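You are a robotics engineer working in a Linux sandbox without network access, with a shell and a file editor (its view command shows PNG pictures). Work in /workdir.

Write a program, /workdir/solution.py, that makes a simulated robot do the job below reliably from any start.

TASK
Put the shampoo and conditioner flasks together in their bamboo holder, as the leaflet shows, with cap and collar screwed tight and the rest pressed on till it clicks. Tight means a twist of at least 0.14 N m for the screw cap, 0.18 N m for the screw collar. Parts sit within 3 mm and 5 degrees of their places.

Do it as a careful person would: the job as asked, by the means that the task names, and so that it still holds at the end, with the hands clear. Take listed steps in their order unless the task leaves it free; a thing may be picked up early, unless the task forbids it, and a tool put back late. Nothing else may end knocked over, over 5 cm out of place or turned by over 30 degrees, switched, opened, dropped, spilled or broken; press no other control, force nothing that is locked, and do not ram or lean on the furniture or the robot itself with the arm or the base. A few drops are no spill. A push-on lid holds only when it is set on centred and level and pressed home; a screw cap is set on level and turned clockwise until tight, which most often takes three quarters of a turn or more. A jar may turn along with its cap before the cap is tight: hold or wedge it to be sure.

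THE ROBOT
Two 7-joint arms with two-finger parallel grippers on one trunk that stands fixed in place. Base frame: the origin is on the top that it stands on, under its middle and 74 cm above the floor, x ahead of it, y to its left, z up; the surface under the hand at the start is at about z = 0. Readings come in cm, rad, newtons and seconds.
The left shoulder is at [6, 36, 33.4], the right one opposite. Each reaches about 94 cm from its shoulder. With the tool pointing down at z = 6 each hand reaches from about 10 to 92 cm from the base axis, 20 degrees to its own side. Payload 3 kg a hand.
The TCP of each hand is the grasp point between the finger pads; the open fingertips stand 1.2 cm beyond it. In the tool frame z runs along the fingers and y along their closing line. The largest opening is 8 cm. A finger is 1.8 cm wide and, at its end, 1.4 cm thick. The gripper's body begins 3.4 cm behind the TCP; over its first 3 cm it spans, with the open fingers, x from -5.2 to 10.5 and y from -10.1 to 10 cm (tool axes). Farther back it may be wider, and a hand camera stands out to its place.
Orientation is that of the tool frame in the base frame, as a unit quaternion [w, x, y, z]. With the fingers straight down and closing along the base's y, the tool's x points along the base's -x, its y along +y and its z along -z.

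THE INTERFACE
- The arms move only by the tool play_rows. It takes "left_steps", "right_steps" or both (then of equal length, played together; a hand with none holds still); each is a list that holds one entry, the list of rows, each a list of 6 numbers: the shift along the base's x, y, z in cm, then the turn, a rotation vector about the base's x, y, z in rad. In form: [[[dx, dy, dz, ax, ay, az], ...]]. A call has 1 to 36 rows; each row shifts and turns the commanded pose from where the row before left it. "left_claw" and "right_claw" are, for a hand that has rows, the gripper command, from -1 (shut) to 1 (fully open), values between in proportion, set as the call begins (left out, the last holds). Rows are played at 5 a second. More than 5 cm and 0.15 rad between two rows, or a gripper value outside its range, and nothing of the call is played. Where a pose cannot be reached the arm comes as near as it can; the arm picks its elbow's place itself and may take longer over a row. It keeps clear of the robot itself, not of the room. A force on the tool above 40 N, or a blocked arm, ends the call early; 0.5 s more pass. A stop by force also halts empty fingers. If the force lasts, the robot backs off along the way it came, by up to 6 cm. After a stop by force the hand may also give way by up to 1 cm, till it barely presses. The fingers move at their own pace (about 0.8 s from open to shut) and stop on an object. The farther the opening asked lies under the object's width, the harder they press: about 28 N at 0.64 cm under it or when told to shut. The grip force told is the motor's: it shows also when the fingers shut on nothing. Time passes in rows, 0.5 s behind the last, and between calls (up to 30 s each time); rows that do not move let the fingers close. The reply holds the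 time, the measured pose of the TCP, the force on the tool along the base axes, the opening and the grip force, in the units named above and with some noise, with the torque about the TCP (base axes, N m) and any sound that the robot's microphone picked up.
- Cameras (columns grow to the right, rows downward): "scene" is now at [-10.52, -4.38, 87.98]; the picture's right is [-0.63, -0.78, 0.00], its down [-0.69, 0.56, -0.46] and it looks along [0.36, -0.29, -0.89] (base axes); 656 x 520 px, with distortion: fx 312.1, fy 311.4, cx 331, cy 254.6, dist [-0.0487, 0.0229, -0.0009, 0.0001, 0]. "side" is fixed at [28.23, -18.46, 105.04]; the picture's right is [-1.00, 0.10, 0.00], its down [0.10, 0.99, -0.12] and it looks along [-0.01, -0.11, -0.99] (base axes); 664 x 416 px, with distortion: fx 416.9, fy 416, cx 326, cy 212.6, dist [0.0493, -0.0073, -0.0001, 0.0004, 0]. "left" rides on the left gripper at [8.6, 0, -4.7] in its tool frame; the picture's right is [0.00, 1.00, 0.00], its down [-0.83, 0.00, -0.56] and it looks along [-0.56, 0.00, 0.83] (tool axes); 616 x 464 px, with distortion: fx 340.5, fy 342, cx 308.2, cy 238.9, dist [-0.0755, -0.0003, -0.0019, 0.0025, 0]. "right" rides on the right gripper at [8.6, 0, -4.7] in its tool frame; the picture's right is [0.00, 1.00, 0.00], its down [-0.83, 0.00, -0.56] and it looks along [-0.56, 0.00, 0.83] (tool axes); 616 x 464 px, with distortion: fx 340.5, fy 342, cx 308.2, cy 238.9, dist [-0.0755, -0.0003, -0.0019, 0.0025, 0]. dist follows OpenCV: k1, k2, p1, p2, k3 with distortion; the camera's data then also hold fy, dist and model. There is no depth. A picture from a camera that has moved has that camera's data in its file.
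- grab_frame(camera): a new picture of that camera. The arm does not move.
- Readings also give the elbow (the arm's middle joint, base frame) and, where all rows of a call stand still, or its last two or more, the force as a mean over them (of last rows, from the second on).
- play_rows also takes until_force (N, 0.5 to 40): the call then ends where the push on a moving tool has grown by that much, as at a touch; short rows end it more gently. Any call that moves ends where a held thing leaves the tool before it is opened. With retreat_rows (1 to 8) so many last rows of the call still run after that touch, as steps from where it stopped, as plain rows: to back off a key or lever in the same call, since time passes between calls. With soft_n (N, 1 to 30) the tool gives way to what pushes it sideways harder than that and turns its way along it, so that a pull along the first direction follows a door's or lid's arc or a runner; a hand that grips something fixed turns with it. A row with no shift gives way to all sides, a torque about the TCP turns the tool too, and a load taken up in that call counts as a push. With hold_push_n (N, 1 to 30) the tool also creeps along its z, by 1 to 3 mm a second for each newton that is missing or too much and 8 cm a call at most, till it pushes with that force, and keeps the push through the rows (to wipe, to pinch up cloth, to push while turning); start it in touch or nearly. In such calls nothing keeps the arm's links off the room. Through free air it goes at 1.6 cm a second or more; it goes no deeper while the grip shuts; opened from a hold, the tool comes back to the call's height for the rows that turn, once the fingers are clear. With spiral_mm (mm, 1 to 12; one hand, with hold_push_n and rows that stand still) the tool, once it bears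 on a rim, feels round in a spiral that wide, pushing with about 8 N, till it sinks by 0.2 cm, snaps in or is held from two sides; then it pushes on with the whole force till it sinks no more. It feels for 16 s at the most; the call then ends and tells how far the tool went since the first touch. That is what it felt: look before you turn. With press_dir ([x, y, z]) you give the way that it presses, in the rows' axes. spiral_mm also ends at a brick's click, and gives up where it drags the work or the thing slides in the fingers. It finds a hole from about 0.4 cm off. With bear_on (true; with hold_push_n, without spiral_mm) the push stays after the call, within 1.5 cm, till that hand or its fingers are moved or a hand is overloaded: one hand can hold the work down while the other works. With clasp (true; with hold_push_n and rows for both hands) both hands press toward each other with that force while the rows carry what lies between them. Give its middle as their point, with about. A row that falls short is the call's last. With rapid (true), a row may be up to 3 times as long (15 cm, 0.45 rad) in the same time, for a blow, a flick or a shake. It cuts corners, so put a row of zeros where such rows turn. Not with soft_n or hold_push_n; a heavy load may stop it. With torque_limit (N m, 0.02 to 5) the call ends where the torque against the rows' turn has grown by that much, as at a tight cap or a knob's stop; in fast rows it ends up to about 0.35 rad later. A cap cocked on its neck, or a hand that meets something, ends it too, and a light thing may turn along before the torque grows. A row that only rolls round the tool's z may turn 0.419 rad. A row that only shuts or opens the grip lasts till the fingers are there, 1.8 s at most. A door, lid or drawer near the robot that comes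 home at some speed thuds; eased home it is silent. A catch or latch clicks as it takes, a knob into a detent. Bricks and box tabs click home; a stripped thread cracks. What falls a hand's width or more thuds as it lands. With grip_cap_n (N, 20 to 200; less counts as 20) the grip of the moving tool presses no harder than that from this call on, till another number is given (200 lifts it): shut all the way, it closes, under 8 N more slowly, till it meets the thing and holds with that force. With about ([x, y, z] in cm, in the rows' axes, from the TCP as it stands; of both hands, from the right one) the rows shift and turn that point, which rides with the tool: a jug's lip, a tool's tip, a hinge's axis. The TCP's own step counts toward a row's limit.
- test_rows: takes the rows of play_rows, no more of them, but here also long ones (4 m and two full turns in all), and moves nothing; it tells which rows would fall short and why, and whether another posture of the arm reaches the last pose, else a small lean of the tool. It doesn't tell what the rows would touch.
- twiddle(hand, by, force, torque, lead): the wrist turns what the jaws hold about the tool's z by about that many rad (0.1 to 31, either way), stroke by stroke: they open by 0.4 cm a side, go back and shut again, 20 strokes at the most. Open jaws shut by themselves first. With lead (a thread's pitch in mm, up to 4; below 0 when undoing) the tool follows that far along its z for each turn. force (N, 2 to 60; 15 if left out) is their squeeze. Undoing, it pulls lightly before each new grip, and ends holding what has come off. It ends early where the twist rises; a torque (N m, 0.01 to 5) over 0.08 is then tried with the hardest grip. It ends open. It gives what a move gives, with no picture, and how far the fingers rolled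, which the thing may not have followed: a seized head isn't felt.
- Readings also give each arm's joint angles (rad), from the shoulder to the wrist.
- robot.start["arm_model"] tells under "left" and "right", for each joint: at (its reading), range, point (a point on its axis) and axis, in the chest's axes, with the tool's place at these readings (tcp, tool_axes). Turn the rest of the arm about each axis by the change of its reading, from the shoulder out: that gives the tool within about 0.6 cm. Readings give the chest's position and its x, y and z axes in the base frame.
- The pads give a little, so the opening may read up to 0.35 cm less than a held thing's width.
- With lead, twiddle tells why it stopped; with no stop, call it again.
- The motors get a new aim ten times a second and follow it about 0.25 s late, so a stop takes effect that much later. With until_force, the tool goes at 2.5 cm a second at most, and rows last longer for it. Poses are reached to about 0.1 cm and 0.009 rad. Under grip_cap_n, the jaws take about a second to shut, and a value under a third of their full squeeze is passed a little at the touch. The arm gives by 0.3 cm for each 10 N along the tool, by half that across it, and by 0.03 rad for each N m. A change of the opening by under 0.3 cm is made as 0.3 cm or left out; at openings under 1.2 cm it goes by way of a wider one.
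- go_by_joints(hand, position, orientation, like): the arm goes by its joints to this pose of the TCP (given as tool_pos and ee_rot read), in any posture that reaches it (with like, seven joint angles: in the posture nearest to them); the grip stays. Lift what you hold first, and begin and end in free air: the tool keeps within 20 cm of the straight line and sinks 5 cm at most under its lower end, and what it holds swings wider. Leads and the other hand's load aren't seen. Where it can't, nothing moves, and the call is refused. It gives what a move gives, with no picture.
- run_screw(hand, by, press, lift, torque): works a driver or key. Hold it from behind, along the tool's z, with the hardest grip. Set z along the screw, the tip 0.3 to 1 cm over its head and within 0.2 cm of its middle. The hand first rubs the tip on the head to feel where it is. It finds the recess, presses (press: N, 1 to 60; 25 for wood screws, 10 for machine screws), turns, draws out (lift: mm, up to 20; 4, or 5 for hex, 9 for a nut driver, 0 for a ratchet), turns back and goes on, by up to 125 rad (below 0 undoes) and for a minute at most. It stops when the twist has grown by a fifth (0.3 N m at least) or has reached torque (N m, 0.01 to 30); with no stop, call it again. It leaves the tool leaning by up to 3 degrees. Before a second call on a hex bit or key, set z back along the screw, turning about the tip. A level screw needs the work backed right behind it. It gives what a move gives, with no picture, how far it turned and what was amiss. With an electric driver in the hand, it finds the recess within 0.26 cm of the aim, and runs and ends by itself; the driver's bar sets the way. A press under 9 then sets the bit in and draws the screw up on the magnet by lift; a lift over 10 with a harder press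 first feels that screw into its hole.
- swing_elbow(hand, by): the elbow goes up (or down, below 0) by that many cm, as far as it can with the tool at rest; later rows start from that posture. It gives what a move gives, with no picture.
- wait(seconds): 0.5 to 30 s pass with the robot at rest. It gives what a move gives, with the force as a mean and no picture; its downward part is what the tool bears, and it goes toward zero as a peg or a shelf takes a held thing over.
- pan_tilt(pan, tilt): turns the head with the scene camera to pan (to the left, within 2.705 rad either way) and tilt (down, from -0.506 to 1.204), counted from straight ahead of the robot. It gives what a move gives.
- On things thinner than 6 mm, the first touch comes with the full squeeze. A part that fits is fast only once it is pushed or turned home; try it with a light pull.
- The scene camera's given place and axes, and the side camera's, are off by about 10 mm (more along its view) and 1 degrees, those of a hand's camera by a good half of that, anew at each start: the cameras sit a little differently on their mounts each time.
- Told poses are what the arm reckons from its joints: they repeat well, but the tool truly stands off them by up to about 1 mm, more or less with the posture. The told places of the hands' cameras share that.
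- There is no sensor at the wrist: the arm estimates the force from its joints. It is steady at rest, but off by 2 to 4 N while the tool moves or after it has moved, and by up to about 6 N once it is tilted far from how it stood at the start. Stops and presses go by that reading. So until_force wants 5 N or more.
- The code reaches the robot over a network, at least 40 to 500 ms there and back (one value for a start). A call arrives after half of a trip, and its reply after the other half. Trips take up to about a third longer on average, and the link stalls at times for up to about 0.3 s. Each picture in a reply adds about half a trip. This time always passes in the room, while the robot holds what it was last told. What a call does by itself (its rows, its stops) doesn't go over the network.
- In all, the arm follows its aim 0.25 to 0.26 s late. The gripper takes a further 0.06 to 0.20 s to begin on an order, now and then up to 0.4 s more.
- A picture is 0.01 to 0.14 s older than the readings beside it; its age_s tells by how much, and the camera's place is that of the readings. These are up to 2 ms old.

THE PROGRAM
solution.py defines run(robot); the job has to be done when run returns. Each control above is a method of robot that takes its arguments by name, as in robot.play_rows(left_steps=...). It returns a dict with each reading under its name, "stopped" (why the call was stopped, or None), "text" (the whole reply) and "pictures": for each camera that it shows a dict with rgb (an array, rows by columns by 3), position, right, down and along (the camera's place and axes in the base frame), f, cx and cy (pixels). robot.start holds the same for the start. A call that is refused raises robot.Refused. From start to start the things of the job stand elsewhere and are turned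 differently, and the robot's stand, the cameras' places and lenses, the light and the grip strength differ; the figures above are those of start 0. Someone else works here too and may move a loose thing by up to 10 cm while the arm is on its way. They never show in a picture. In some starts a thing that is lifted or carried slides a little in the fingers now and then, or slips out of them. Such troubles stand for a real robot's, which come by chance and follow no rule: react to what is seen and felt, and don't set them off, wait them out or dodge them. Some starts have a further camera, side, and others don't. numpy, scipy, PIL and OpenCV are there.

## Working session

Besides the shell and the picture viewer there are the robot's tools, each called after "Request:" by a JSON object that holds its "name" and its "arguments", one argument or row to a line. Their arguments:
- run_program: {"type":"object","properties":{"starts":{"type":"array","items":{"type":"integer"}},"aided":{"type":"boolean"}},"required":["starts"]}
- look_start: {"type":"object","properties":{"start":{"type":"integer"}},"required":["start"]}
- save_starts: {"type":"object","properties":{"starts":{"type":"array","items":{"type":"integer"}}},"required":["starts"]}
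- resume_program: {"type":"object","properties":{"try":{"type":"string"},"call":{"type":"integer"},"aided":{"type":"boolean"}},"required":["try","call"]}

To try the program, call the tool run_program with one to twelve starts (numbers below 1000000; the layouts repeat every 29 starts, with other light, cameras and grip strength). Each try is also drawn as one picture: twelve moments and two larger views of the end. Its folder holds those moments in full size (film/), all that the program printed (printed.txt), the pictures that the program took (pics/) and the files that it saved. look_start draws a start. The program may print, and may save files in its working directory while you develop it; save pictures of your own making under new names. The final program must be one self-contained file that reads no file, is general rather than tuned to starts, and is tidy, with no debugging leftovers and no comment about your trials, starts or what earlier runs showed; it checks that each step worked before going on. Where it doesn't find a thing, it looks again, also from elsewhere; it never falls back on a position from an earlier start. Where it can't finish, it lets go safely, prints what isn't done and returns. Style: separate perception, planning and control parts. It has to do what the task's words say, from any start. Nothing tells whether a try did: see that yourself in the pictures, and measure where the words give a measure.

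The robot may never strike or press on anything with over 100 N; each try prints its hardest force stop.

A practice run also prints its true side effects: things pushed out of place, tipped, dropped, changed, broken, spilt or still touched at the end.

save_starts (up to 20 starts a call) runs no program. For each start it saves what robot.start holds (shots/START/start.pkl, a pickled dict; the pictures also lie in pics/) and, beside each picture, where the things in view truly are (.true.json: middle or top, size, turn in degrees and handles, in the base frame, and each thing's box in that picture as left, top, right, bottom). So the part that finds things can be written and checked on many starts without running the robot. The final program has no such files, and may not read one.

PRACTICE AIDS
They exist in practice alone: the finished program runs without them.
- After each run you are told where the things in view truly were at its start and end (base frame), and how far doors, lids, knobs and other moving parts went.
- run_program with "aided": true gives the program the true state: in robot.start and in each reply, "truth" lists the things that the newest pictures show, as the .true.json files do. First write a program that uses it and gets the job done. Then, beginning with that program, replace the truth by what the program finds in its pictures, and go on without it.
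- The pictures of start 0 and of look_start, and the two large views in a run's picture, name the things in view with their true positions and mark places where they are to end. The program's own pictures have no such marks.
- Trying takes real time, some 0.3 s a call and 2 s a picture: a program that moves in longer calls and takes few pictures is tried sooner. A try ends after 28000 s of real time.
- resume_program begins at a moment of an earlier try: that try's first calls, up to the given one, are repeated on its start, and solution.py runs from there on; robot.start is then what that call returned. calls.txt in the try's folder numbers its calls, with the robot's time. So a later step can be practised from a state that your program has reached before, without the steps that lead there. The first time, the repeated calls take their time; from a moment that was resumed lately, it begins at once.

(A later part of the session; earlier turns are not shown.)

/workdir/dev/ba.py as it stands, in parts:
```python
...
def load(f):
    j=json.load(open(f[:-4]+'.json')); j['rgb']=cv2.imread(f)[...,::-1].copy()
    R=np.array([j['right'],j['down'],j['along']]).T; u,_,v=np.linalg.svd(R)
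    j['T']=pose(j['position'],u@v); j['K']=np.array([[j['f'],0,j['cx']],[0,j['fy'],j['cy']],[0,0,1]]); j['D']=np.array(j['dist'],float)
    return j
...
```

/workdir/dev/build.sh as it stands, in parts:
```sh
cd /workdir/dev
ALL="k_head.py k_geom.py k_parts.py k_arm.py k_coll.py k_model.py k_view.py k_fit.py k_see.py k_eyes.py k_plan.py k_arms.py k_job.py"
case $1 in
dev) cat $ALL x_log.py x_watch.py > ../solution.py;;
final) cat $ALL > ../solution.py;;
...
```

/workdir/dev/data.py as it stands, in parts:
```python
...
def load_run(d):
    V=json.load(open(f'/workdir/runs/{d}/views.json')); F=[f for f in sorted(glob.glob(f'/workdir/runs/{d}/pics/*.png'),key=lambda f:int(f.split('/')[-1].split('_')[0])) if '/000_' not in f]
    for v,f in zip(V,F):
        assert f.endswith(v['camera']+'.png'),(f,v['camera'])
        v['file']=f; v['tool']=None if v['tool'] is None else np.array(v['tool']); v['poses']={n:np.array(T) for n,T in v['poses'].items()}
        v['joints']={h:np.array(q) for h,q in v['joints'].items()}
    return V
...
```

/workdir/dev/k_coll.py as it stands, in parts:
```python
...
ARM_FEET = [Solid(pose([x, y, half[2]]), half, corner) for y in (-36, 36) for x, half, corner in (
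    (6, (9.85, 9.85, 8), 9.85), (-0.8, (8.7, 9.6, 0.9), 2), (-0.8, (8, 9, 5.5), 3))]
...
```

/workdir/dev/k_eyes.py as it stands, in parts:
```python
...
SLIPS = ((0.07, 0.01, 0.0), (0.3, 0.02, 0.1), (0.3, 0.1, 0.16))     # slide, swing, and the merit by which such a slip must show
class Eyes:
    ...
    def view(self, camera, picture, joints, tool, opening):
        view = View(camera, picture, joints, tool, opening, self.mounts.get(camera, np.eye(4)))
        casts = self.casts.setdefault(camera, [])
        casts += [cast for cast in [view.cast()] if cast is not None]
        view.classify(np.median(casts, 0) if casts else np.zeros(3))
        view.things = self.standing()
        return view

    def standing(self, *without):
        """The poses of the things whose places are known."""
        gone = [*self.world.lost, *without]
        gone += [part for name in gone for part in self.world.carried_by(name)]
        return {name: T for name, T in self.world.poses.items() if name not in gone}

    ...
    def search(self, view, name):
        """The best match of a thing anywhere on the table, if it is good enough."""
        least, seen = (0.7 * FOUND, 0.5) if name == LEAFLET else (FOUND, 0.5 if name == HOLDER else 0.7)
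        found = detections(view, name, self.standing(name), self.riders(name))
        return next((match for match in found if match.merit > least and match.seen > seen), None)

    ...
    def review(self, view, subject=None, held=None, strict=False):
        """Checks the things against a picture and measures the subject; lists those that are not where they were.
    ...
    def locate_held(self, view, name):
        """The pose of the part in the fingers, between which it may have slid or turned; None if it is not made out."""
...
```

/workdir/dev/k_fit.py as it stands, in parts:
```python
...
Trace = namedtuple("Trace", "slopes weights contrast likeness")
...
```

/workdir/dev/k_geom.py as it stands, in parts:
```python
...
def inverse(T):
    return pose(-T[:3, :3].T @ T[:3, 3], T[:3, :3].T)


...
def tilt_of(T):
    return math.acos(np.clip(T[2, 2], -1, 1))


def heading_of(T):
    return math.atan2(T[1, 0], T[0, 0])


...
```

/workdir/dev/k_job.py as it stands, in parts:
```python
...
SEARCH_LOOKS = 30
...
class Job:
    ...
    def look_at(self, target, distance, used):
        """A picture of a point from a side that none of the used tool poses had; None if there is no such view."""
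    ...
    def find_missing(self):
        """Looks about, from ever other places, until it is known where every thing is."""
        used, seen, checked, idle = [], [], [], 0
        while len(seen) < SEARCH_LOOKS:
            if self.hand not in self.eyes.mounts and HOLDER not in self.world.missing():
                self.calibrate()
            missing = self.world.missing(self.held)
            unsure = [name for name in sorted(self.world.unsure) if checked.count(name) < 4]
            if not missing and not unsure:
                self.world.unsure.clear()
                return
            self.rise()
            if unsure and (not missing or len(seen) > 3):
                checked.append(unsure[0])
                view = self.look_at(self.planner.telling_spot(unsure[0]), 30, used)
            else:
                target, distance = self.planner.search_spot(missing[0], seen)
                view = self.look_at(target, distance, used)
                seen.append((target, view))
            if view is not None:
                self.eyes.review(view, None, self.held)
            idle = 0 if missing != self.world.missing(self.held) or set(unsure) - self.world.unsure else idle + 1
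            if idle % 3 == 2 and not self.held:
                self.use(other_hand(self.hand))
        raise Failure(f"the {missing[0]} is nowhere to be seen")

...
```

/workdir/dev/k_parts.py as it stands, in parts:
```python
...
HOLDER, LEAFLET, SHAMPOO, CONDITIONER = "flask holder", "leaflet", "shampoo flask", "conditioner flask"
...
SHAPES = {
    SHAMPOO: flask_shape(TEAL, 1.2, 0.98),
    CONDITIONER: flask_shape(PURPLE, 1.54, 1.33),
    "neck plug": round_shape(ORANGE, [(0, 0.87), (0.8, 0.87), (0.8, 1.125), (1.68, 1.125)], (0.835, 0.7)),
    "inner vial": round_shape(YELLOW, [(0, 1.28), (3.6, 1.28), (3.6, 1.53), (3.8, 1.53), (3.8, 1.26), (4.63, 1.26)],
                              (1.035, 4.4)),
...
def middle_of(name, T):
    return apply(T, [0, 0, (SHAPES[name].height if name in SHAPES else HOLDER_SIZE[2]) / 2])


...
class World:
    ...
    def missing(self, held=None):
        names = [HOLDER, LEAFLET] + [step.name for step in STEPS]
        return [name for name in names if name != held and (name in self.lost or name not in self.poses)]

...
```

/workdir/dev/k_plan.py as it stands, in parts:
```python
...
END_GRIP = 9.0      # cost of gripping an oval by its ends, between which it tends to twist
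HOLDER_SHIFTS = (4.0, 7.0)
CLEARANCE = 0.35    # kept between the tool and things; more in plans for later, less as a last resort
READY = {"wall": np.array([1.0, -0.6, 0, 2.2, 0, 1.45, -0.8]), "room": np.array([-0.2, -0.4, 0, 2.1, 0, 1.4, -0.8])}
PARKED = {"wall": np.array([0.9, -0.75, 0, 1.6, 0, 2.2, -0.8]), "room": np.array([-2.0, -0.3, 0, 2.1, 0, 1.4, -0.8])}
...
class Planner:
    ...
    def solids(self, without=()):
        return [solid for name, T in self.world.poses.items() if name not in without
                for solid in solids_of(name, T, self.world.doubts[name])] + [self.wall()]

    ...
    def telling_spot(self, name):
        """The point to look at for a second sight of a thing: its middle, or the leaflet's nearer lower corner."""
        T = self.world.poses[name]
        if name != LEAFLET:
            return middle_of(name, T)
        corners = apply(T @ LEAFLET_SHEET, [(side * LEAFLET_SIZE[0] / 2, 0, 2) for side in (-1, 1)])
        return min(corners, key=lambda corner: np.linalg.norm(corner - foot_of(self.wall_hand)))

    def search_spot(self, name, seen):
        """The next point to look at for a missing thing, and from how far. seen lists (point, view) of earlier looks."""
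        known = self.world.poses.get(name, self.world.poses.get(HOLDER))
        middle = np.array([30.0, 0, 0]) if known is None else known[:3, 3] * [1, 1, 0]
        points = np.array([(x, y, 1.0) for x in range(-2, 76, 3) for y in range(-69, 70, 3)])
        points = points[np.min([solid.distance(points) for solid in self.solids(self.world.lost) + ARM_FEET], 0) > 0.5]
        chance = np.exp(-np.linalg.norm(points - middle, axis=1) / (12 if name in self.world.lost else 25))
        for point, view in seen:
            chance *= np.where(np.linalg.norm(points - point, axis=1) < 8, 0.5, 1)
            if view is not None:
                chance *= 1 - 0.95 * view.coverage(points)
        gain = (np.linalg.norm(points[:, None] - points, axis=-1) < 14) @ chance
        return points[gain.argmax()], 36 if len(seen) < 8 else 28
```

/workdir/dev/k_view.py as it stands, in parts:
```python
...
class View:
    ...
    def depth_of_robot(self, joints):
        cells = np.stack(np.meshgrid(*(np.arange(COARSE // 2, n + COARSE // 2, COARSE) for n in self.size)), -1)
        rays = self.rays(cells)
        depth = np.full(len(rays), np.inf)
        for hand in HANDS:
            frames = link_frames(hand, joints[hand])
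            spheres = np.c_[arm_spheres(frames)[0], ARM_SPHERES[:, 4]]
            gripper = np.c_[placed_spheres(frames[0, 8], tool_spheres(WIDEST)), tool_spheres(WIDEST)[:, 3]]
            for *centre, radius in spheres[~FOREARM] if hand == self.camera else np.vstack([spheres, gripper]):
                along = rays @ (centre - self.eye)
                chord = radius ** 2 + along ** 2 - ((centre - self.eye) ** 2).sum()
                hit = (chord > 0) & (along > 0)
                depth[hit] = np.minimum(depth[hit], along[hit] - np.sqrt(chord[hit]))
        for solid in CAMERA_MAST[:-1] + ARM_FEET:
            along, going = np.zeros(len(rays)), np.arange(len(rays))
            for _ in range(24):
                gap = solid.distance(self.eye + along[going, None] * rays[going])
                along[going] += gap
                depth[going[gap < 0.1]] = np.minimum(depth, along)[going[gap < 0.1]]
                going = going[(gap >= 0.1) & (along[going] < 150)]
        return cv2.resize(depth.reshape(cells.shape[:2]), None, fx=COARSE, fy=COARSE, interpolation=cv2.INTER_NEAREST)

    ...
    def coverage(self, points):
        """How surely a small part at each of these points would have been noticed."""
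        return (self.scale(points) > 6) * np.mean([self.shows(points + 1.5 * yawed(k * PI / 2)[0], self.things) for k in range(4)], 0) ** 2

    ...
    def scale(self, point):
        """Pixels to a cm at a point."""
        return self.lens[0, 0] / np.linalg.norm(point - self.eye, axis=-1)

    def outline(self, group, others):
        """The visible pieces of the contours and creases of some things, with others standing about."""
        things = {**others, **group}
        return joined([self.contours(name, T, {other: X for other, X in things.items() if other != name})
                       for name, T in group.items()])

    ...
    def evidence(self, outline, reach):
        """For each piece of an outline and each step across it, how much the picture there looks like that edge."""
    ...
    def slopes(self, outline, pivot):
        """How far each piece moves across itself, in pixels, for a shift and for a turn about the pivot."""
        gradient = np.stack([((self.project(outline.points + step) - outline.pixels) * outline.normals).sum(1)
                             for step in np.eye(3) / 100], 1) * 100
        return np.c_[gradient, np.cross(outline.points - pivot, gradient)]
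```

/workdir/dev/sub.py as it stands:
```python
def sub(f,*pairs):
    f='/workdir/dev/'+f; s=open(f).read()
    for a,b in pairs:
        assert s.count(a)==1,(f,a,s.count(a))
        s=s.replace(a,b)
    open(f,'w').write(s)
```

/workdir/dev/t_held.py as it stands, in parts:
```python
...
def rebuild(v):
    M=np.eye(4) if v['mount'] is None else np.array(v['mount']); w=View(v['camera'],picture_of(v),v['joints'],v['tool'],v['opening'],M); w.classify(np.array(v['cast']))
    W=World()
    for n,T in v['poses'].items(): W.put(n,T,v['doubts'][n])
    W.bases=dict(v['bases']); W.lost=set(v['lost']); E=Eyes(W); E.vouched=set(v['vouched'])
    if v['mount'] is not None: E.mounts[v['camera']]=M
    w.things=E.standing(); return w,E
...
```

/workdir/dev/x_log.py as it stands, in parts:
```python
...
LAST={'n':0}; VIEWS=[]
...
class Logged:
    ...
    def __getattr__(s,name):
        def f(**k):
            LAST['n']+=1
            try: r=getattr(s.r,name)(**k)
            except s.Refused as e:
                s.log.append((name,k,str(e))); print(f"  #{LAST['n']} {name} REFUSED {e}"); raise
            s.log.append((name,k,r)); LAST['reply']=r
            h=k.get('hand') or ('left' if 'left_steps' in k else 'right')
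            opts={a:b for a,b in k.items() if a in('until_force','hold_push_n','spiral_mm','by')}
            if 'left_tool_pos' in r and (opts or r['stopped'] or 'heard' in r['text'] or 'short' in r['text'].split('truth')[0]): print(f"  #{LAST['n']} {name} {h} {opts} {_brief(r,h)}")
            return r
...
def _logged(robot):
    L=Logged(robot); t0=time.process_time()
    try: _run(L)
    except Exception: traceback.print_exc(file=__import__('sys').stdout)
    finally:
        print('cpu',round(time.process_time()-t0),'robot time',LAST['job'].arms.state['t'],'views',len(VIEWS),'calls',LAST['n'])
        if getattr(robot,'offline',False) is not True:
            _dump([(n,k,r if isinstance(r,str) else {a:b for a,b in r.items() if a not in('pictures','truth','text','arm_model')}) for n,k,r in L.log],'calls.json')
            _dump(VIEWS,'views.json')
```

```bash
cd /workdir/dev; python3 - <<'E'
from sub import sub
sub('k_job.py',("""        used, seen, checked, idle = [], [], [], 0
        while len(seen) < SEARCH_LOOKS:
""","""        used, checked, unseen, looks, idle = [], [], np.ones(len(SEARCH_GRID)), 0, 0
        while looks < SEARCH_LOOKS:
"""),("""            if unsure and (not missing or len(seen) > 3):
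                checked.append(unsure[0])
                view = self.look_at(self.planner.telling_spot(unsure[0]), 30, used)
            else:
                target, distance = self.planner.search_spot(missing[0], seen)
                view = self.look_at(target, distance, used)
                seen.append((target, view))
            if view is not None:
                self.eyes.review(view, None, self.held)
""","""            searching = missing and (looks < 4 or not unsure)
            if searching:
                target, looks = self.planner.search_spot(missing[0], unseen), looks + 1
                unseen[np.linalg.norm(SEARCH_GRID - target, axis=1) < 8] /= 2
                view = self.look_at(target, 36 if looks < 9 else 28, used)
            else:
                checked.append(unsure[0])
                view = self.look_at(self.planner.telling_spot(unsure[0]), 30, used)
            if view is not None:
                self.eyes.review(view, None, self.held)
                unseen *= 1 - 0.95 * view.coverage(SEARCH_GRID) if searching else 1
"""))
s=open('k_plan.py').read()
s=s[:s.index("    def search_spot")]+'''    def search_spot(self, name, unseen):
        """The next point to look at for a missing thing. unseen tells how little each point of the grid has been seen."""
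        known = self.world.poses.get(name, self.world.poses.get(HOLDER))
        middle = np.array([30.0, 0, 0]) if known is None else known[:3, 3] * [1, 1, 0]
        bare = np.min([solid.distance(SEARCH_GRID) for solid in self.solids(self.world.lost) + ARM_FEET], 0) > 0.5
        points = SEARCH_GRID[bare]
        chance = unseen[bare] * np.exp(-np.linalg.norm(points - middle, axis=1) / (12 if name in self.world.lost else 25))
        return points[np.argmax([chance[near].sum() for near in KDTree(points).query_ball_point(points, 14)])]
'''
s=s.replace("HOLDER_SHIFTS = (4.0, 7.0)\n","HOLDER_SHIFTS = (4.0, 7.0)\nSEARCH_GRID = np.array([(x, y, 1.0) for x in range(-2, 76, 3) for y in range(-69, 70, 3)])\n")
open('k_plan.py','w').write(s)
sub('k_eyes.py',("""        view.things = self.standing()
        return view
""","""        view.things = self.standing()
        self.first_views = {name: first for name, first in self.first_views.items() if name in self.world.unsure}
        return view
"""))
sub('k_view.py',("depth = np.full(len(rays), np.inf)","depth = np.full(len(rays), np.inf, np.float32)"))
sub('x_log.py',("'calls',LAST['n'])","'calls',LAST['n'],'MB',__import__('resource').getrusage(0).ru_maxrss//1024)"),
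 ("s.log.append((name,k,r)); LAST['reply']=r","s.log.append((name,k,{a:b for a,b in r.items() if a not in('pictures','truth')})); LAST['reply']=r"))
E
grep -n "def picture_of" -A6 data.py; grep -n "def load_run" -A16 data.py; cd ..; grep -v "^   v\|^  #" runs/019_start128/log.txt | tail -22;  sed -n '/fit tall flask top/,$p' runs/019_start128/log.txt | cut -c1-190 | head -90
```

```text
10:def picture_of(v): return dict(v['picture'],rgb=cv2.imread(v['file'])[...,::-1].copy())
11-RUNS=[f'015_start{n}' for n in (1,11,15,22,35,67)]
3:def load_run(d):
4-    V=json.load(open(f'/workdir/runs/{d}/views.json')); F=[f for f in sorted(glob.glob(f'/workdir/runs/{d}/pics/*.png'),key=lambda f:int(f.split('/')[-1].split('_')[0])) if '/000_' not in f]
5-    for v,f in zip(V,F):
6-        assert f.endswith(v['camera']+'.png'),(f,v['camera'])
7-        v['file']=f; v['tool']=None if v['tool'] is None else np.array(v['tool']); v['poses']={n:np.array(T) for n,T in v['poses'].items()}
8-        v['joints']={h:np.array(q) for h,q in v['joints'].items()}
9-    return V
10-def picture_of(v): return dict(v['picture'],rgb=cv2.imread(v['file'])[...,::-1].copy())
11-RUNS=[f'015_start{n}' for n in (1,11,15,22,35,67)]
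#332 t=760.0 fit oval compartment
#349 t=791.9 confirm oval compartment
#350 t=791.9 carry_out tall flask top right cost 17.0 lean 48 at [ 22.9 -46.8   3.4] spot [ 47.6 -19.2   2.1]
#359 t=809.0 put_down 
#368 t=823.7 carry_out tall flask top right cost 11.8 lean 2 at [ 45.5 -22.9   2.1] spot None
#377 t=844.2 fit tall flask top
tall flask top: the tall flask top did not go on
#400 t=884.2 put_down 
#415 t=912.5 carry_out tall flask top right cost 11.6 lean 2 at [27.8 16.8  2.1] spot None
#425 t=931.0 fit tall flask top
tall flask top: the tall flask top did not go on
#448 t=971.4 put_down 
#463 t=999.5 carry_out tall flask top right cost 11.4 lean 2 at [27.5 17.2  2.1] spot None
#473 t=1018.0 fit tall flask top
#497 t=1059.4 confirm tall flask top
#498 t=1059.4 press_again tall flask top
#510 t=1082.7 carry_out short flask top left cost 1.6 lean 35 at [19.3  4.8  1.7] spot None
#520 t=1098.9 fit short flask top
#532 t=1121.3 confirm short flask top
#533 t=1121.3 withdraw 
Both flasks are put together in their holder.
cpu 117 robot time 1125.8 views 97 calls 534
#377 t=844.2 fit tall flask top
   v73 sight conditioner flask by [0. 0. 0.] err [-0.   -0.11 -0.04] tilt 1 yaw 0
   v73 held tall flask top by [-0.11 -0.02  0.02] [-5. -5. -0.] err [-0.03 -0.05 -0.27] tilt 5 yaw -0
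   v74 sight conditioner flask by [0. 0. 0.] err [-0.   -0.11 -0.04] tilt 1 yaw 0
   v74 held tall flask top by [-0.04 -0.01 -0.  ] [ 0. -3. -0.] err [-0.07 -0.06 -0.29] tilt -0 yaw -1
   v75 sight conditioner flask by [0. 0. 0.] err [-0.   -0.11 -0.04] tilt 1 yaw 0
   v75 held tall flask top by [-0.01  0.   -0.01] [-1. -2. -0.] err [-0.   -0.04 -0.27] tilt -6 yaw -1
  #397 play_rows right {'until_force': 7.0} t=878.6 p=[29.59, -18.77, 21.22] F=[-0.2, 2.5, 3.7] o=6.71 stopped in row 12 TOUCH 
  #398 play_rows right {'hold_push_n': 16.0} t=880.4 p=[29.6, -18.77, 21.18] F=[0.3, 2.5, 16.2] o=6.71  
  #399 play_rows right {'hold_push_n': 30.0} t=882.2 p=[29.56, -18.72, 20.57] F=[0.4, 3.1, 17.5] o=6.71  
tall flask top: the tall flask top did not go on
#400 t=884.2 put_down 
   v76 held tall flask top by [0.17 0.01 0.17] [-4. -0. -1.] err [ 0.04  0.17 -0.31] tilt -2 yaw 2
  #412 play_rows right {'until_force': 6.0} t=909.7 p=[27.96, 17.03, 2.33] F=[-2.5, 0.2, 1.9] o=6.71  
   v77 sight tall flask top by [-0.07 -0.16 -0.03] err [ 0.03  0.03 -0.02] tilt 0 yaw 0
#415 t=912.5 carry_out tall flask top right cost 11.6 lean 2 at [27.8 16.8  2.1] spot None
   v78 sight tall flask top by [0.01 0.01 0.  ] err [ 0.04  0.04 -0.02] tilt 0 yaw 1
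  #420 play_rows right {'until_force': 14.0} t=924.9 p=[27.87, 16.86, 2.07] F=[-0.9, -0.1, 1.0] o=8.0  
   v79 sight tall flask top by [-0.12  0.17  0.04] err [ 0.05  0.21 -0.02] tilt 0 yaw 3
  #422 play_rows right {'until_force': 14.0} t=926.6 p=[27.84, 17.01, 2.09] F=[-1.1, -0.4, 0.1] o=8.0  
#425 t=931.0 fit tall flask top
   v80 sight conditioner flask by [0. 0. 0.] err [ 0.1  -0.11 -0.04] tilt 1 yaw -2
   v80 held tall flask top by [-0.15  0.02 -0.11] [ 4. -4.  0.] err [-0.08 -0.02 -0.22] tilt 3 yaw 0
   v81 sight conditioner flask by [0. 0. 0.] err [ 0.1  -0.11 -0.04] tilt 1 yaw -2
   v81 held tall flask top by [-0.02  0.02 -0.03] [-1. -4. -0.] err [-0.03  0.03 -0.23] tilt 1 yaw 0
   v82 sight conditioner flask by [0. 0. 0.] err [ 0.1  -0.11 -0.04] tilt 1 yaw -2
   v82 held tall flask top by [-0.01  0.   -0.02] [ 0. -2. -0.] err [-0.02 -0.01 -0.23] tilt -4 yaw 0
  #445 play_rows right {'until_force': 7.0} t=966.0 p=[29.45, -18.82, 21.26] F=[-0.2, 2.7, 3.2] o=6.71 stopped in row 12 TOUCH 
  #446 play_rows right {'hold_push_n': 16.0} t=967.8 p=[29.47, -18.8, 21.23] F=[-0.5, 1.8, 14.5] o=6.71  
  #447 play_rows right {'hold_push_n': 30.0} t=969.6 p=[29.42, -18.73, 21.04] F=[0.5, 1.8, 31.1] o=6.71  
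tall flask top: the tall flask top did not go on
#448 t=971.4 put_down 
   v83 held tall flask top by [-0.   -0.01  0.07] [ 0. -0.  1.] err [ 0.05  0.26 -0.22] tilt 6 yaw -1
  #460 play_rows right {'until_force': 6.0} t=996.7 p=[28.06, 16.91, 2.31] F=[-1.7, -0.1, 0.9] o=6.71 stopped in row 7 TOUCH 
   v84 sight tall flask top by [-0.68  0.19  0.05] err [ 0.08 -0.01 -0.02] tilt 0 yaw 1
#463 t=999.5 carry_out tall flask top right cost 11.4 lean 2 at [27.5 17.2  2.1] spot None
   v85 sight tall flask top by [-0.02  0.    0.  ] err [ 0.07 -0.01 -0.02] tilt 0 yaw 1
  #468 play_rows right {'until_force': 14.0} t=1012.1 p=[27.54, 17.29, 2.02] F=[-0.8, 0.6, 0.8] o=8.0  
   v86 sight tall flask top by [-0.42  0.16  0.1 ] err [-0.03  0.18 -0.02] tilt 0 yaw 7
  #470 play_rows right {'until_force': 14.0} t=1013.8 p=[27.45, 17.38, 2.17] F=[-0.2, 0.0, -1.2] o=8.0  
#473 t=1018.0 fit tall flask top
   v87 sight conditioner flask by [0. 0. 0.] err [ 0.1  -0.11 -0.04] tilt 1 yaw -2
   v87 held tall flask top by [-0.14 -0.01  0.14] [ 0. -4. -0.] err [-0.05  0.05 -0.26] tilt -2 yaw -5
   v88 sight conditioner flask by [0. 0. 0.] err [ 0.1  -0.11 -0.04] tilt 1 yaw -2
   v88 held tall flask top by [-0.04  0.    0.  ] [-0. -3. -0.] err [-0.11  0.1  -0.38] tilt -4 yaw -5
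   v89 sight conditioner flask by [0. 0. 0.] err [ 0.1  -0.11 -0.04] tilt 1 yaw -2
   v89 held tall flask top by [ 0.01  0.   -0.04] [-0. -2. -0.] err [-0.03  0.13 -0.28] tilt -7 yaw -6
  #493 play_rows right {'until_force': 7.0} t=1052.9 p=[29.71, -18.93, 20.97] F=[-1.5, 2.4, 2.5] o=6.75 stopped in row 13 TOUCH 
  #494 play_rows right {'hold_push_n': 16.0} t=1054.7 p=[29.73, -18.94, 20.24] F=[0.1, 2.1, 3.0] o=6.75  
  #495 play_rows right {'hold_push_n': 30.0} t=1056.6 p=[29.7, -18.86, 18.5] F=[-0.2, 2.5, 3.5] o=6.75  
#497 t=1059.4 confirm tall flask top
   v90 rise tall flask top 0.09 true [14.2, 20.6] tilt 0 err [ 0.05 -0.09 -0.1 ] tilt 0 yaw -2
#498 t=1059.4 press_again tall flask top
   v91 sight conditioner flask by [0.03 0.06 0.03] err [ 0.07 -0.04 -0.16] tilt 0 yaw -0
  #506 play_rows left {'until_force': 7.0} t=1077.6 p=[29.47, -18.75, 21.91] F=[-2.1, 0.5, 2.5] o=0.0 stopped in row 9 TOUCH 
  #507 play_rows left {'hold_push_n': 16.0} t=1079.5 p=[29.5, -18.79, 21.79] F=[-1.8, 2.2, 15.0] o=0.0  ['heard: snap']
   v92 rise tall flask top -0.11 true [14.1, 20.5] tilt 0 err [ 0.09 -0.14 -0.1 ] tilt 0 yaw 1
#510 t=1082.7 carry_out short flask top left cost 1.6 lean 35 at [19.3  4.8  1.7] spot None
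   v93 sight short flask top by [ 0.   -0.06  0.02] err [ 0.1  -0.08  0.02] tilt 0 yaw -0
  #516 play_rows left {'until_force': 14.0} t=1094.0 p=[19.25, 4.73, 1.65] F=[0.0, 0.3, -0.2] o=5.5  
   v94 sight short flask top by [-0.    0.02  0.  ] err [ 0.1  -0.06  0.02] tilt 0 yaw -0
#520 t=1098.9 fit short flask top
   v95 sight shampoo flask by [ 0.12 -0.02 -0.02] err [ 0.09  0.   -0.09] tilt 1 yaw -1
   v95 held short flask top by [0.03 0.   0.09] [-0.  2.  0.] err [ 0.03 -0.05 -0.01] tilt 2 yaw -0
  #529 play_rows left {'until_force': 7.0} t=1115.8 p=[35.15, -10.02, 20.02] F=[-1.4, 0.1, 4.0] o=4.17 stopped in row 11 TOUCH 
  #530 play_rows left {'hold_push_n': 16.0} t=1117.6 p=[35.12, -10.08, 19.79] F=[-4.4, -1.3, 14.4] o=4.17  ['heard: snap']
#532 t=1121.3 confirm short flask top
   v96 rise short flask top -0.11 true [18.1, 20.5] tilt 0 err [ 0.22 -0.08  0.01] tilt 1 yaw 0
#533 t=1121.3 withdraw 
Both flasks are put together in their holder.
cpu 117 robot time 1125.8 views 97 calls 534
```

```bash
cd /workdir; python3 dev/t_held.py 019_start128:73 019_start128:75 019_start128:87 018_start120:73; cp runs/019_start128/pics/$(ls runs/019_start128/pics | grep png | grep -v ^000 | sort -n | sed -n 74p) /tmp/v.png
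```

```text
(no output)
```

View /tmp/m.png

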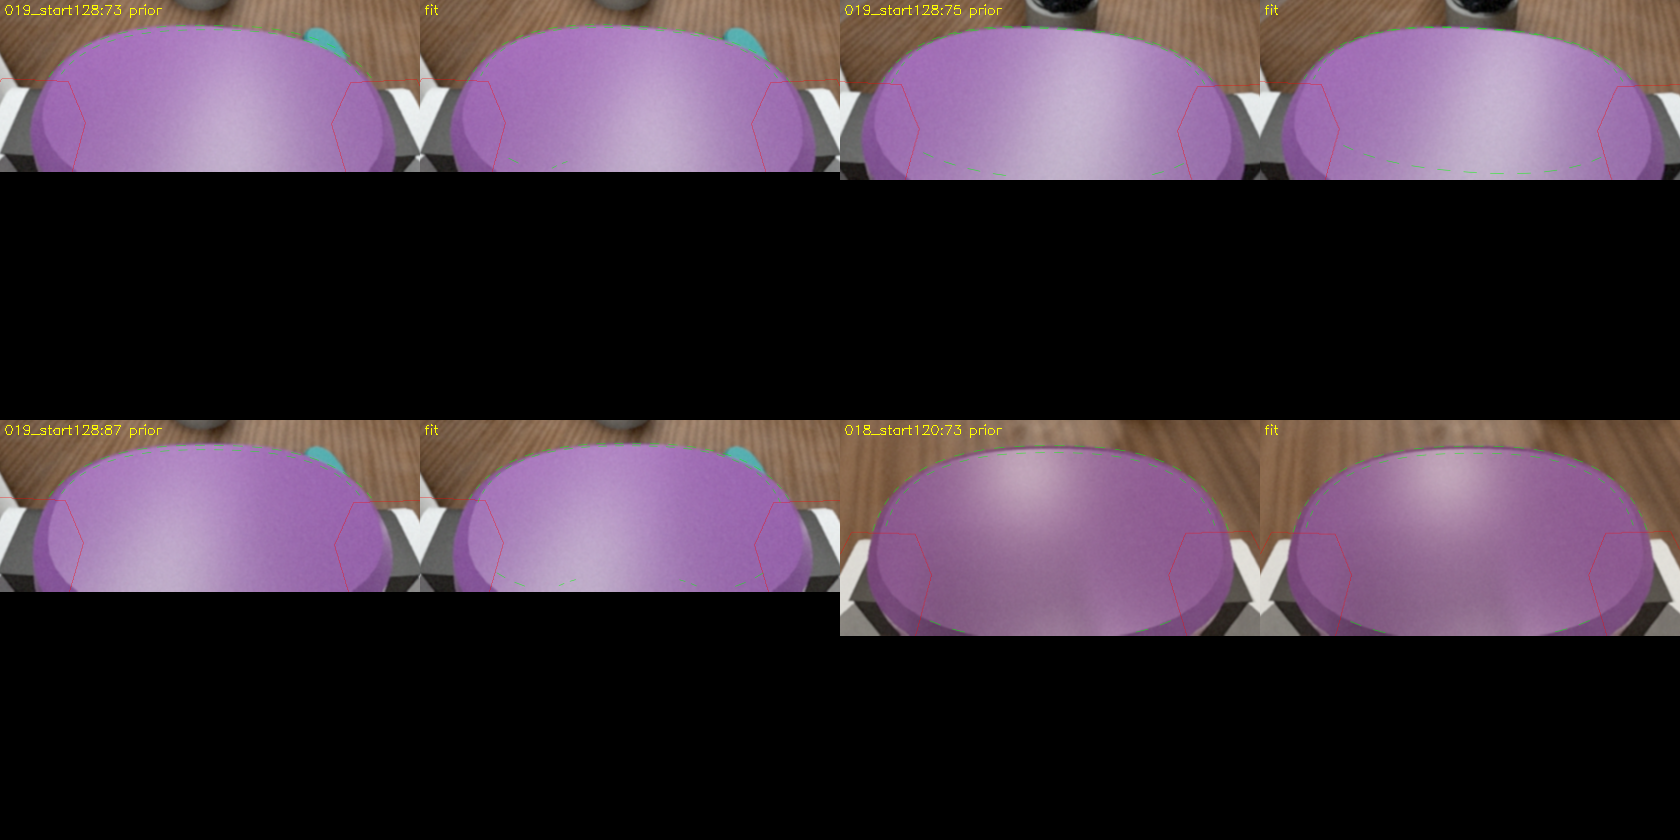

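```bash
cd /workdir; cat > dev/t_held4.py <<'E'
exec(open('/workdir/dev/t_held.py').read().split("if __name__")[0])
runs=sorted(d.split('/')[-2] for d in glob.glob('/workdir/runs/01[6-9]_*/views.json')+glob.glob('/workdir/runs/02*/views.json'))
part=int(sys.argv[1]); out=[]; K={'k':0}
def traced(view, outline, reach, pivot):
    return Trace(view.slopes(outline, pivot), outline.lengths / 12/(1+(K['k']*view.scale(pivot))**2), *view.evidence(outline, reach))
VAR=eval(open('/tmp/var.txt').read())
for run in runs[part::2]:
    V=load_run(run); G=None
    for i,v in enumerate(V):
        n=v['held']
        if not n: G=None
        if not n or n not in v['truth'] or not any(a[0]=='held' for a in v['asked']): continue
        if G is None or G[0]!=n: G=(n,{k:inverse(v['tool'])@v['poses'][n] for k in VAR})
        w,E=rebuild(v); t=v['truth'][n]; R=v['tool'][:3,:3].T; F={}
        def err(T):
            y=0 if SHAPES[n].round or t['tilt']>20 else (math.degrees(heading_of(T))-t['yaw']+90)%180-90
            return [*(R@(middle_of(n,T)-t['centre'])).round(2).tolist(),round(math.degrees(tilt_of(T))-t['tilt'],1),round(y,1)]
        for k,(K['k'],SLIPS) in VAR.items():
            E.world.poses[n]=v['tool']@G[1][k]; T=E.locate_held(w,n) if SLIPS else None
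            if T is not None: G[1][k]=inverse(v['tool'])@T
            F[k]=err(v['tool']@G[1][k])
        if min(abs(e[3]) for e in F.values())<10: out.append(dict(run=run,i=i,name=n,axis=G[1][k][:3,2].round(2).tolist(),F=F))
json.dump(out,open(f'/tmp/heldc{part}.json','w'),default=float)
E
cat > /tmp/var.txt <<'E'
{'none':(0,None),'A':(0,((0.07,0.01,0),(0.3,0.02,0.1),(0.3,0.1,0.16))),
'B':(0,((0.07,0.002,0),(0.3,0.004,0.1),(0.3,0.1,0.25))),
'C':(.05,((0.07,0.01,0),(0.3,0.02,0.1),(0.3,0.1,0.16))),
'D':(.05,((0.07,0.004,0),(0.3,0.01,0.1),(0.3,0.1,0.25))),
'E':(.1,((0.07,0.01,0),(0.3,0.02,0.1),(0.3,0.1,0.2)))}
E
cat > /tmp/hs.py <<'E'
import json,numpy as np,sys
D=json.load(open('/tmp/heldc0.json'))+json.load(open('/tmp/heldc1.json')); print(len(D))
sc=lambda e:max(np.linalg.norm(e[:3])/.3,abs(e[3])/4,abs(e[4])/5)
for k in D[0]['F']:
    s=np.array([sc(d['F'][k]) for d in D]); print(k,'mean',s.mean().round(3),'>1',(s>1).sum(),'>1.5',(s>1.5).sum(),'>2',(s>2).sum(),'rms',np.sqrt(np.mean([np.square(d['F'][k]) for d in D],0)).round(2))
for d in D:
    if len(sys.argv)>1 and sc(d['F'][sys.argv[1]])>1.15: print(d['run'],d['i'],d['name'],d['axis'],d['F']['none'],d['F'][sys.argv[1]])
E
(python3 dev/t_held4.py 0 & python3 dev/t_held4.py 1; wait); python3 /tmp/hs.py
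```

```text
527
none mean 0.559 >1 49 >1.5 22 >2 12 rms [0.14 0.05 0.1  1.4  1.66]
A mean 0.45 >1 28 >1.5 5 >2 1 rms [0.1  0.06 0.08 1.37 0.9 ]
B mean 0.453 >1 35 >1.5 7 >2 1 rms [0.1  0.07 0.09 1.15 1.08]
C mean 0.423 >1 18 >1.5 5 >2 4 rms [0.1  0.05 0.08 1.26 0.97]
D mean 0.427 >1 24 >1.5 6 >2 4 rms [0.1  0.05 0.09 1.22 0.94]
E mean 0.429 >1 20 >1.5 9 >2 6 rms [0.11 0.05 0.08 1.22 0.93]
```

```bash
cd /workdir; python3 /tmp/hs.py C | tail -n +8; grep -h "carry_out.*spot None" runs/01[89]*/log.txt | grep -E "tall|oval" | awk '{print $4,$(NF-8),$(NF-7),$(NF-6)}' | head -0; grep -h "carry_out.*spot None" runs/01[89]*/log.txt | sed -E 's/.*carry_out (.*) (left|right) cost ([0-9.]+) lean ([0-9]+).*/\1 \3 \4/' | awk '$(NF-1)>8' | sort | uniq -c
```

```text
016_start11 53 conditioner flask [0.75, -0.01, -0.66] [0.17, -0.0, 0.26, 0.4, 2.6] [0.03, 0.06, 0.37, 1.3, 2.9]
017_start15 31 inner vial [0.86, 0.0, -0.51] [0.32, 0.12, -0.21, -2.3, 0] [0.34, 0.18, -0.2, -2.1, 0]
019_start128 76 tall flask top [0.99, 0.01, 0.13] [-0.22, -0.02, 0.12, -12.0, 0] [-0.21, -0.05, 0.3, -2.3, 0]
019_start128 83 tall flask top [1.0, -0.0, -0.04] [-0.11, -0.07, 0.26, -5.2, 0] [-0.21, -0.09, 0.23, -5.3, 0]
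019_start128 87 tall flask top [1.0, 0.0, -0.04] [-0.12, 0.03, -0.06, -5.5, -4.7] [-0.18, 0.02, 0.04, -6.0, -4.6]
019_start130 22 inner vial [-0.04, 0.0, -1.0] [-0.25, 0.01, 0.12, -4.0, 0] [-0.29, 0.0, 0.19, -2.0, 0]
019_start135 55 tall flask top [0.95, -0.01, -0.32] [-0.11, -0.02, 0.09, 0.0, -4.1] [-0.34, 0.01, -0.18, 9.9, 0.2]
019_start137 21 neck plug [-0.39, 0.0, -0.92] [-0.35, 0.01, 0.18, 0.2, 0] [-0.33, 0.11, 0.27, 8.2, 0]
019_start137 69 tall flask top [0.96, 0.0, -0.29] [-0.1, -0.04, 0.01, 0.0, 4.2] [-0.34, -0.04, -0.36, 11.5, 0.4]
019_start143 21 conditioner flask [-0.26, 0.0, -0.96] [-0.32, 0.1, -0.7, 0.0, -6.1] [-0.22, 0.08, -0.74, 0.2, -8.8]
019_start143 57 nozzle insert [-0.33, -0.0, -0.95] [0.37, 0.02, -0.55, -7.3, 0] [0.31, 0.02, -0.28, -3.2, 0]
018_start116 67 nozzle insert [-0.26, -0.0, -0.97] [-0.4, -0.02, 0.23, 0.3, 0] [-0.32, -0.02, 0.17, 0.3, 0]
018_start120 43 inner vial [0.74, 0.0, -0.67] [-0.34, -0.04, -0.09, -7.2, 0] [0.13, -0.05, 0.12, -6.9, 0]
019_start133 59 oval compartment [-0.75, -0.01, -0.67] [0.09, -0.01, -0.16, 0.0, 0.5] [0.09, -0.03, -0.07, 0.0, 6.3]
      1 conditioner flask 13.0 41
      1 oval compartment 10.8 2
      1 oval compartment 10.8 25
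      1 oval compartment 11.0 25
      3 oval compartment 11.2 25
      1 oval compartment 11.6 2
      1 oval compartment 11.9 25
      2 oval compartment 12.0 25
      1 oval compartment 12.3 42
      2 oval compartment 12.5 42
      1 oval compartment 13.6 42
      1 oval compartment 14.4 2
      1 tall flask top 11.4 2
      1 tall flask top 11.6 2
      1 tall flask top 11.8 2
      1 tall flask top 11.9 2
      1 tall flask top 12.1 2
      1 tall flask top 12.6 25
      1 tall flask top 12.7 2
      1 tall flask top 12.8 42
      1 tall flask top 14.0 42
      1 tall flask top 14.3 2
```

```bash
cd /workdir; python3 - <<'E'
import re,glob,collections,numpy as np
D=collections.defaultdict(list)
for f in glob.glob('runs/01[89]*/log.txt'):
    L=open(f).read().split('\n')
    for i,l in enumerate(L):
        if ' carry_out ' in l:
            S=[m for x in L[i+1:i+6] for m in [re.search(r'v(\d+) sight (.*?) by \[(.*?)\] err \[(.*?)\] tilt (\S+) yaw (\S+)',x)] if m][:2]
            if len(S)==2 and int(S[1][1])==int(S[0][1])+1 and S[0][2]==S[1][2]:
                D[S[0][2]].append([[np.hypot(*np.array(m[4].split(),float)[:2]),abs(float(m[6]))] for m in S])
for n,a in D.items():
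    a=np.array(a); print(n,len(a),'approach rms',np.sqrt((a[:,0]**2).mean(0)).round(2),'max',a[:,0].max(0).round(2),' at grasp rms',np.sqrt((a[:,1]**2).mean(0)).round(2),'max',a[:,1].max(0).round(2))
E
```

```text
flask holder 1 approach rms [0.06 0.  ] max [0.06 0.  ]  at grasp rms [0.05 0.  ] max [0.05 0.  ]
shampoo flask 28 approach rms [0.09 0.27] max [0.22 1.  ]  at grasp rms [0.09 0.46] max [0.18 1.  ]
conditioner flask 29 approach rms [0.1  0.59] max [0.24 1.  ]  at grasp rms [0.1  0.72] max [0.2 2. ]
neck plug 46 approach rms [0.12 0.  ] max [0.62 0.  ]  at grasp rms [0.15 0.  ] max [0.52 0.  ]
inner vial 37 approach rms [0.09 0.  ] max [0.19 0.  ]  at grasp rms [0.16 0.  ] max [0.53 0.  ]
screw cap 35 approach rms [0.09 0.  ] max [0.18 0.  ]  at grasp rms [0.1 0. ] max [0.23 0.  ]
nozzle insert 34 approach rms [0.11 0.  ] max [0.36 0.  ]  at grasp rms [0.17 0.  ] max [0.51 0.  ]
screw collar 45 approach rms [0.09 0.  ] max [0.23 0.  ]  at grasp rms [0.12 0.  ] max [0.4 0. ]
oval compartment 49 approach rms [0.08 0.53] max [0.19 1.  ]  at grasp rms [0.1  1.49] max [0.33 6.  ]
tall flask top 55 approach rms [0.08 0.85] max [0.16 3.  ]  at grasp rms [0.2  2.48] max [0.84 7.  ]
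short flask top 33 approach rms [0.1  0.63] max [0.22 1.  ]  at grasp rms [0.15 3.71] max [ 0.54 17.  ]
```

```bash
cd /workdir; python3 - <<'E'
import json,glob,numpy as np
for f in sorted(glob.glob('runs/01[5-9]*/views.json')):
    V=json.load(open(f)); last={}; heldsince=set()
    for i,v in enumerate(V):
        if v['held']: last.pop(v['held'],None)
        for n,t in v['truth'].items():
            if n==v['held'] or t['centre'][2]>8: last.pop(n,None); continue
            if n in last:
                d=np.linalg.norm(np.array(t['centre'])-last[n][1]['centre'])
                if d>.4 and n not in v['lost']: print(f[5:-11],last[n][0],i,n,round(d,1),'tilt',last[n][1]['tilt'],t['tilt'],'yaw',last[n][1]['yaw'],t['yaw'],[a[1:] for a in v['asked'] if a[0]=='review'])
            last[n]=(i,t)
E
```

```text
Traceback (most recent call last):
  File "<stdin>", line 10, in <module>
KeyError: 'lost'
```

```bash
cd /workdir; python3 - <<'E'
import json,glob,numpy as np
for f in sorted(glob.glob('runs/01[5-9]*/views.json')):
    V=json.load(open(f)); last={}
    for i,v in enumerate(V):
        if v['held']: last.pop(v['held'],None)
        for n,t in v['truth'].items():
            if n==v['held'] or t['centre'][2]>8: last.pop(n,None); continue
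            if n in last:
                d=np.linalg.norm(np.array(t['centre'])-last[n][1]['centre'])
                if d>.4 and n not in v.get('lost',[]): print(f[5:-11],last[n][0],i,n,round(d,1),'tilt',last[n][1]['tilt'],t['tilt'],'yaw',last[n][1]['yaw'],t['yaw'],[a[1:] for a in v['asked'] if a[0]=='review'])
            last[n]=(i,t)
E
```

```text
015_start11 11 12 flask holder 7.0 tilt 0 0 yaw 48.0 48.0 [['flask holder']]
015_start11 22 23 conditioner flask 1.4 tilt 0 0 yaw -85.0 -84.0 []
015_start15 19 20 neck plug 28.8 tilt 0 0 yaw 130.0 -91.0 []
015_start15 47 48 nozzle insert 25.6 tilt 0 0 yaw -116.0 -135.0 []
015_start22 7 8 shampoo flask 0.4 tilt 0 0 yaw 158.0 159.0 []
015_start22 22 23 neck plug 32.8 tilt 0 90 yaw -80.0 57.0 []
015_start35 64 65 short flask top 9.5 tilt 0 0 yaw 79.0 75.0 [['short flask top']]
016_start11 22 23 flask holder 7.1 tilt 0 0 yaw 48.0 49.0 [['flask holder', False]]
016_start11 29 30 neck plug 0.6 tilt 0 0 yaw -17.0 -18.0 [[None, False]]
016_start11 29 30 screw cap 3.3 tilt 0 0 yaw -33.0 -49.0 [[None, False]]
017_start103 47 48 screw collar 6.1 tilt 0 0 yaw 74.0 75.0 [['screw collar', False]]
017_start105 33 34 inner vial 9.6 tilt 0 0 yaw 98.0 96.0 [['inner vial', False]]
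017_start11 21 22 flask holder 7.0 tilt 0 0 yaw 48.0 49.0 [['flask holder', False]]
017_start15 27 28 inner vial 0.9 tilt 86 86 yaw 123.0 124.0 [[None, False]]
017_start15 50 51 nozzle insert 10.0 tilt 0 0 yaw -116.0 -116.0 [['nozzle insert', False]]
018_start117 56 57 screw collar 8.5 tilt 0 0 yaw -101.0 -101.0 [['screw collar', False]]
018_start118 16 17 flask holder 3.9 tilt 0 0 yaw 147.0 147.0 [['flask holder', False]]
018_start119 95 96 tall flask top 6.8 tilt 90 90 yaw -30.0 -34.0 [['tall flask top', True]]
018_start126 14 15 screw cap 10.0 tilt 0 0 yaw 139.0 138.0 [['screw cap', False]]
018_start126 28 29 neck plug 3.5 tilt 0 0 yaw 36.0 38.0 [[None, False]]
018_start126 28 29 screw cap 1.3 tilt 0 0 yaw 138.0 140.0 [[None, False]]
019_start129 46 47 screw collar 7.3 tilt 0 0 yaw -73.0 -73.0 [['screw collar', False]]
019_start139 28 29 inner vial 11.0 tilt 86 86 yaw 49.0 47.0 [['inner vial', True]]
019_start139 48 49 screw collar 7.5 tilt 0 0 yaw -54.0 -53.0 [['screw collar', False]]
019_start143 47 48 screw cap 8.4 tilt 0 0 yaw 108.0 109.0 [['screw cap', False]]
```

```bash
cd /workdir; cat > /tmp/var.txt <<'E'
{'none':(0,None),'F':(.05,((0.07,0.01,0),(0.3,0.02,0.1))),
'G':(.05,((0.1,0.01,0),(0.35,0.04,0.1))),
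'H':(.03,((0.07,0.007,0),(0.3,0.015,0.08))),
'I':(.05,((0.1,0.01,0),(0.35,0.02,0.05),(0.3,0.1,0.4))),
'J':(.1,((0.15,0.02,0),(0.5,0.04,0.05)))}
E
(python3 dev/t_held4.py 0 & python3 dev/t_held4.py 1; wait); python3 /tmp/hs.py F
```

```text
527
none mean 0.559 >1 49 >1.5 22 >2 12 rms [0.14 0.05 0.1  1.4  1.66]
F mean 0.426 >1 18 >1.5 5 >2 4 rms [0.1  0.05 0.08 1.34 1.  ]
G mean 0.425 >1 19 >1.5 5 >2 2 rms [0.1  0.05 0.08 1.21 0.9 ]
H mean 0.416 >1 17 >1.5 4 >2 2 rms [0.1  0.05 0.07 1.29 0.86]
I mean 0.436 >1 24 >1.5 7 >2 3 rms [0.1  0.05 0.09 1.22 0.89]
J mean 0.429 >1 22 >1.5 6 >2 5 rms [0.1  0.05 0.08 1.38 0.85]
016_start11 53 conditioner flask [0.75, -0.01, -0.66] [0.17, -0.0, 0.26, 0.4, 2.6] [0.03, 0.06, 0.37, 1.3, 2.9]
017_start105 84 oval compartment [-0.89, -0.02, -0.46] [0.05, -0.01, 0.05, 7.4, -5.7] [0.21, -0.06, 0.12, 5.2, -3.6]
017_start15 31 inner vial [0.86, 0.0, -0.51] [0.32, 0.12, -0.21, -2.3, 0] [0.34, 0.18, -0.2, -2.1, 0]
019_start128 76 tall flask top [1.0, 0.0, -0.02] [-0.22, -0.02, 0.12, -12.0, 0] [-0.16, -0.03, 0.34, -12.1, 0]
019_start128 83 tall flask top [1.0, -0.0, -0.04] [-0.11, -0.07, 0.26, -5.2, 0] [-0.21, -0.09, 0.23, -5.3, 0]
019_start128 87 tall flask top [1.0, -0.0, -0.04] [-0.12, 0.03, -0.06, -5.5, -4.7] [-0.18, 0.02, 0.04, -6.0, -4.6]
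019_start130 22 inner vial [-0.05, 0.0, -1.0] [-0.25, 0.01, 0.12, -4.0, 0] [-0.29, 0.0, 0.19, -2.0, 0]
019_start137 21 neck plug [-0.29, -0.0, -0.96] [-0.35, 0.01, 0.18, 0.2, 0] [-0.3, 0.13, 0.15, 0.8, 0]
019_start143 21 conditioner flask [-0.25, 0.01, -0.97] [-0.32, 0.1, -0.7, 0.0, -6.1] [-0.22, 0.08, -0.74, 0.2, -8.8]
019_start143 57 nozzle insert [-0.26, -0.0, -0.97] [0.37, 0.02, -0.55, -7.3, 0] [0.46, 0.03, -0.4, -6.9, 0]
018_start116 67 nozzle insert [-0.26, -0.0, -0.96] [-0.4, -0.02, 0.23, 0.3, 0] [-0.32, -0.02, 0.17, 0.3, 0]
018_start120 43 inner vial [0.74, -0.0, -0.68] [-0.34, -0.04, -0.09, -7.2, 0] [0.13, -0.05, 0.12, -6.9, 0]
018_start123 71 short flask top [0.01, 0.0, -1.0] [0.23, 0.03, 0.09, -15.0, 1.1] [0.24, 0.08, 0.04, -13.7, -3.5]
019_start133 59 oval compartment [-0.75, -0.01, -0.67] [0.09, -0.01, -0.16, 0.0, 0.5] [0.09, -0.03, -0.07, 0.0, 6.3]
```

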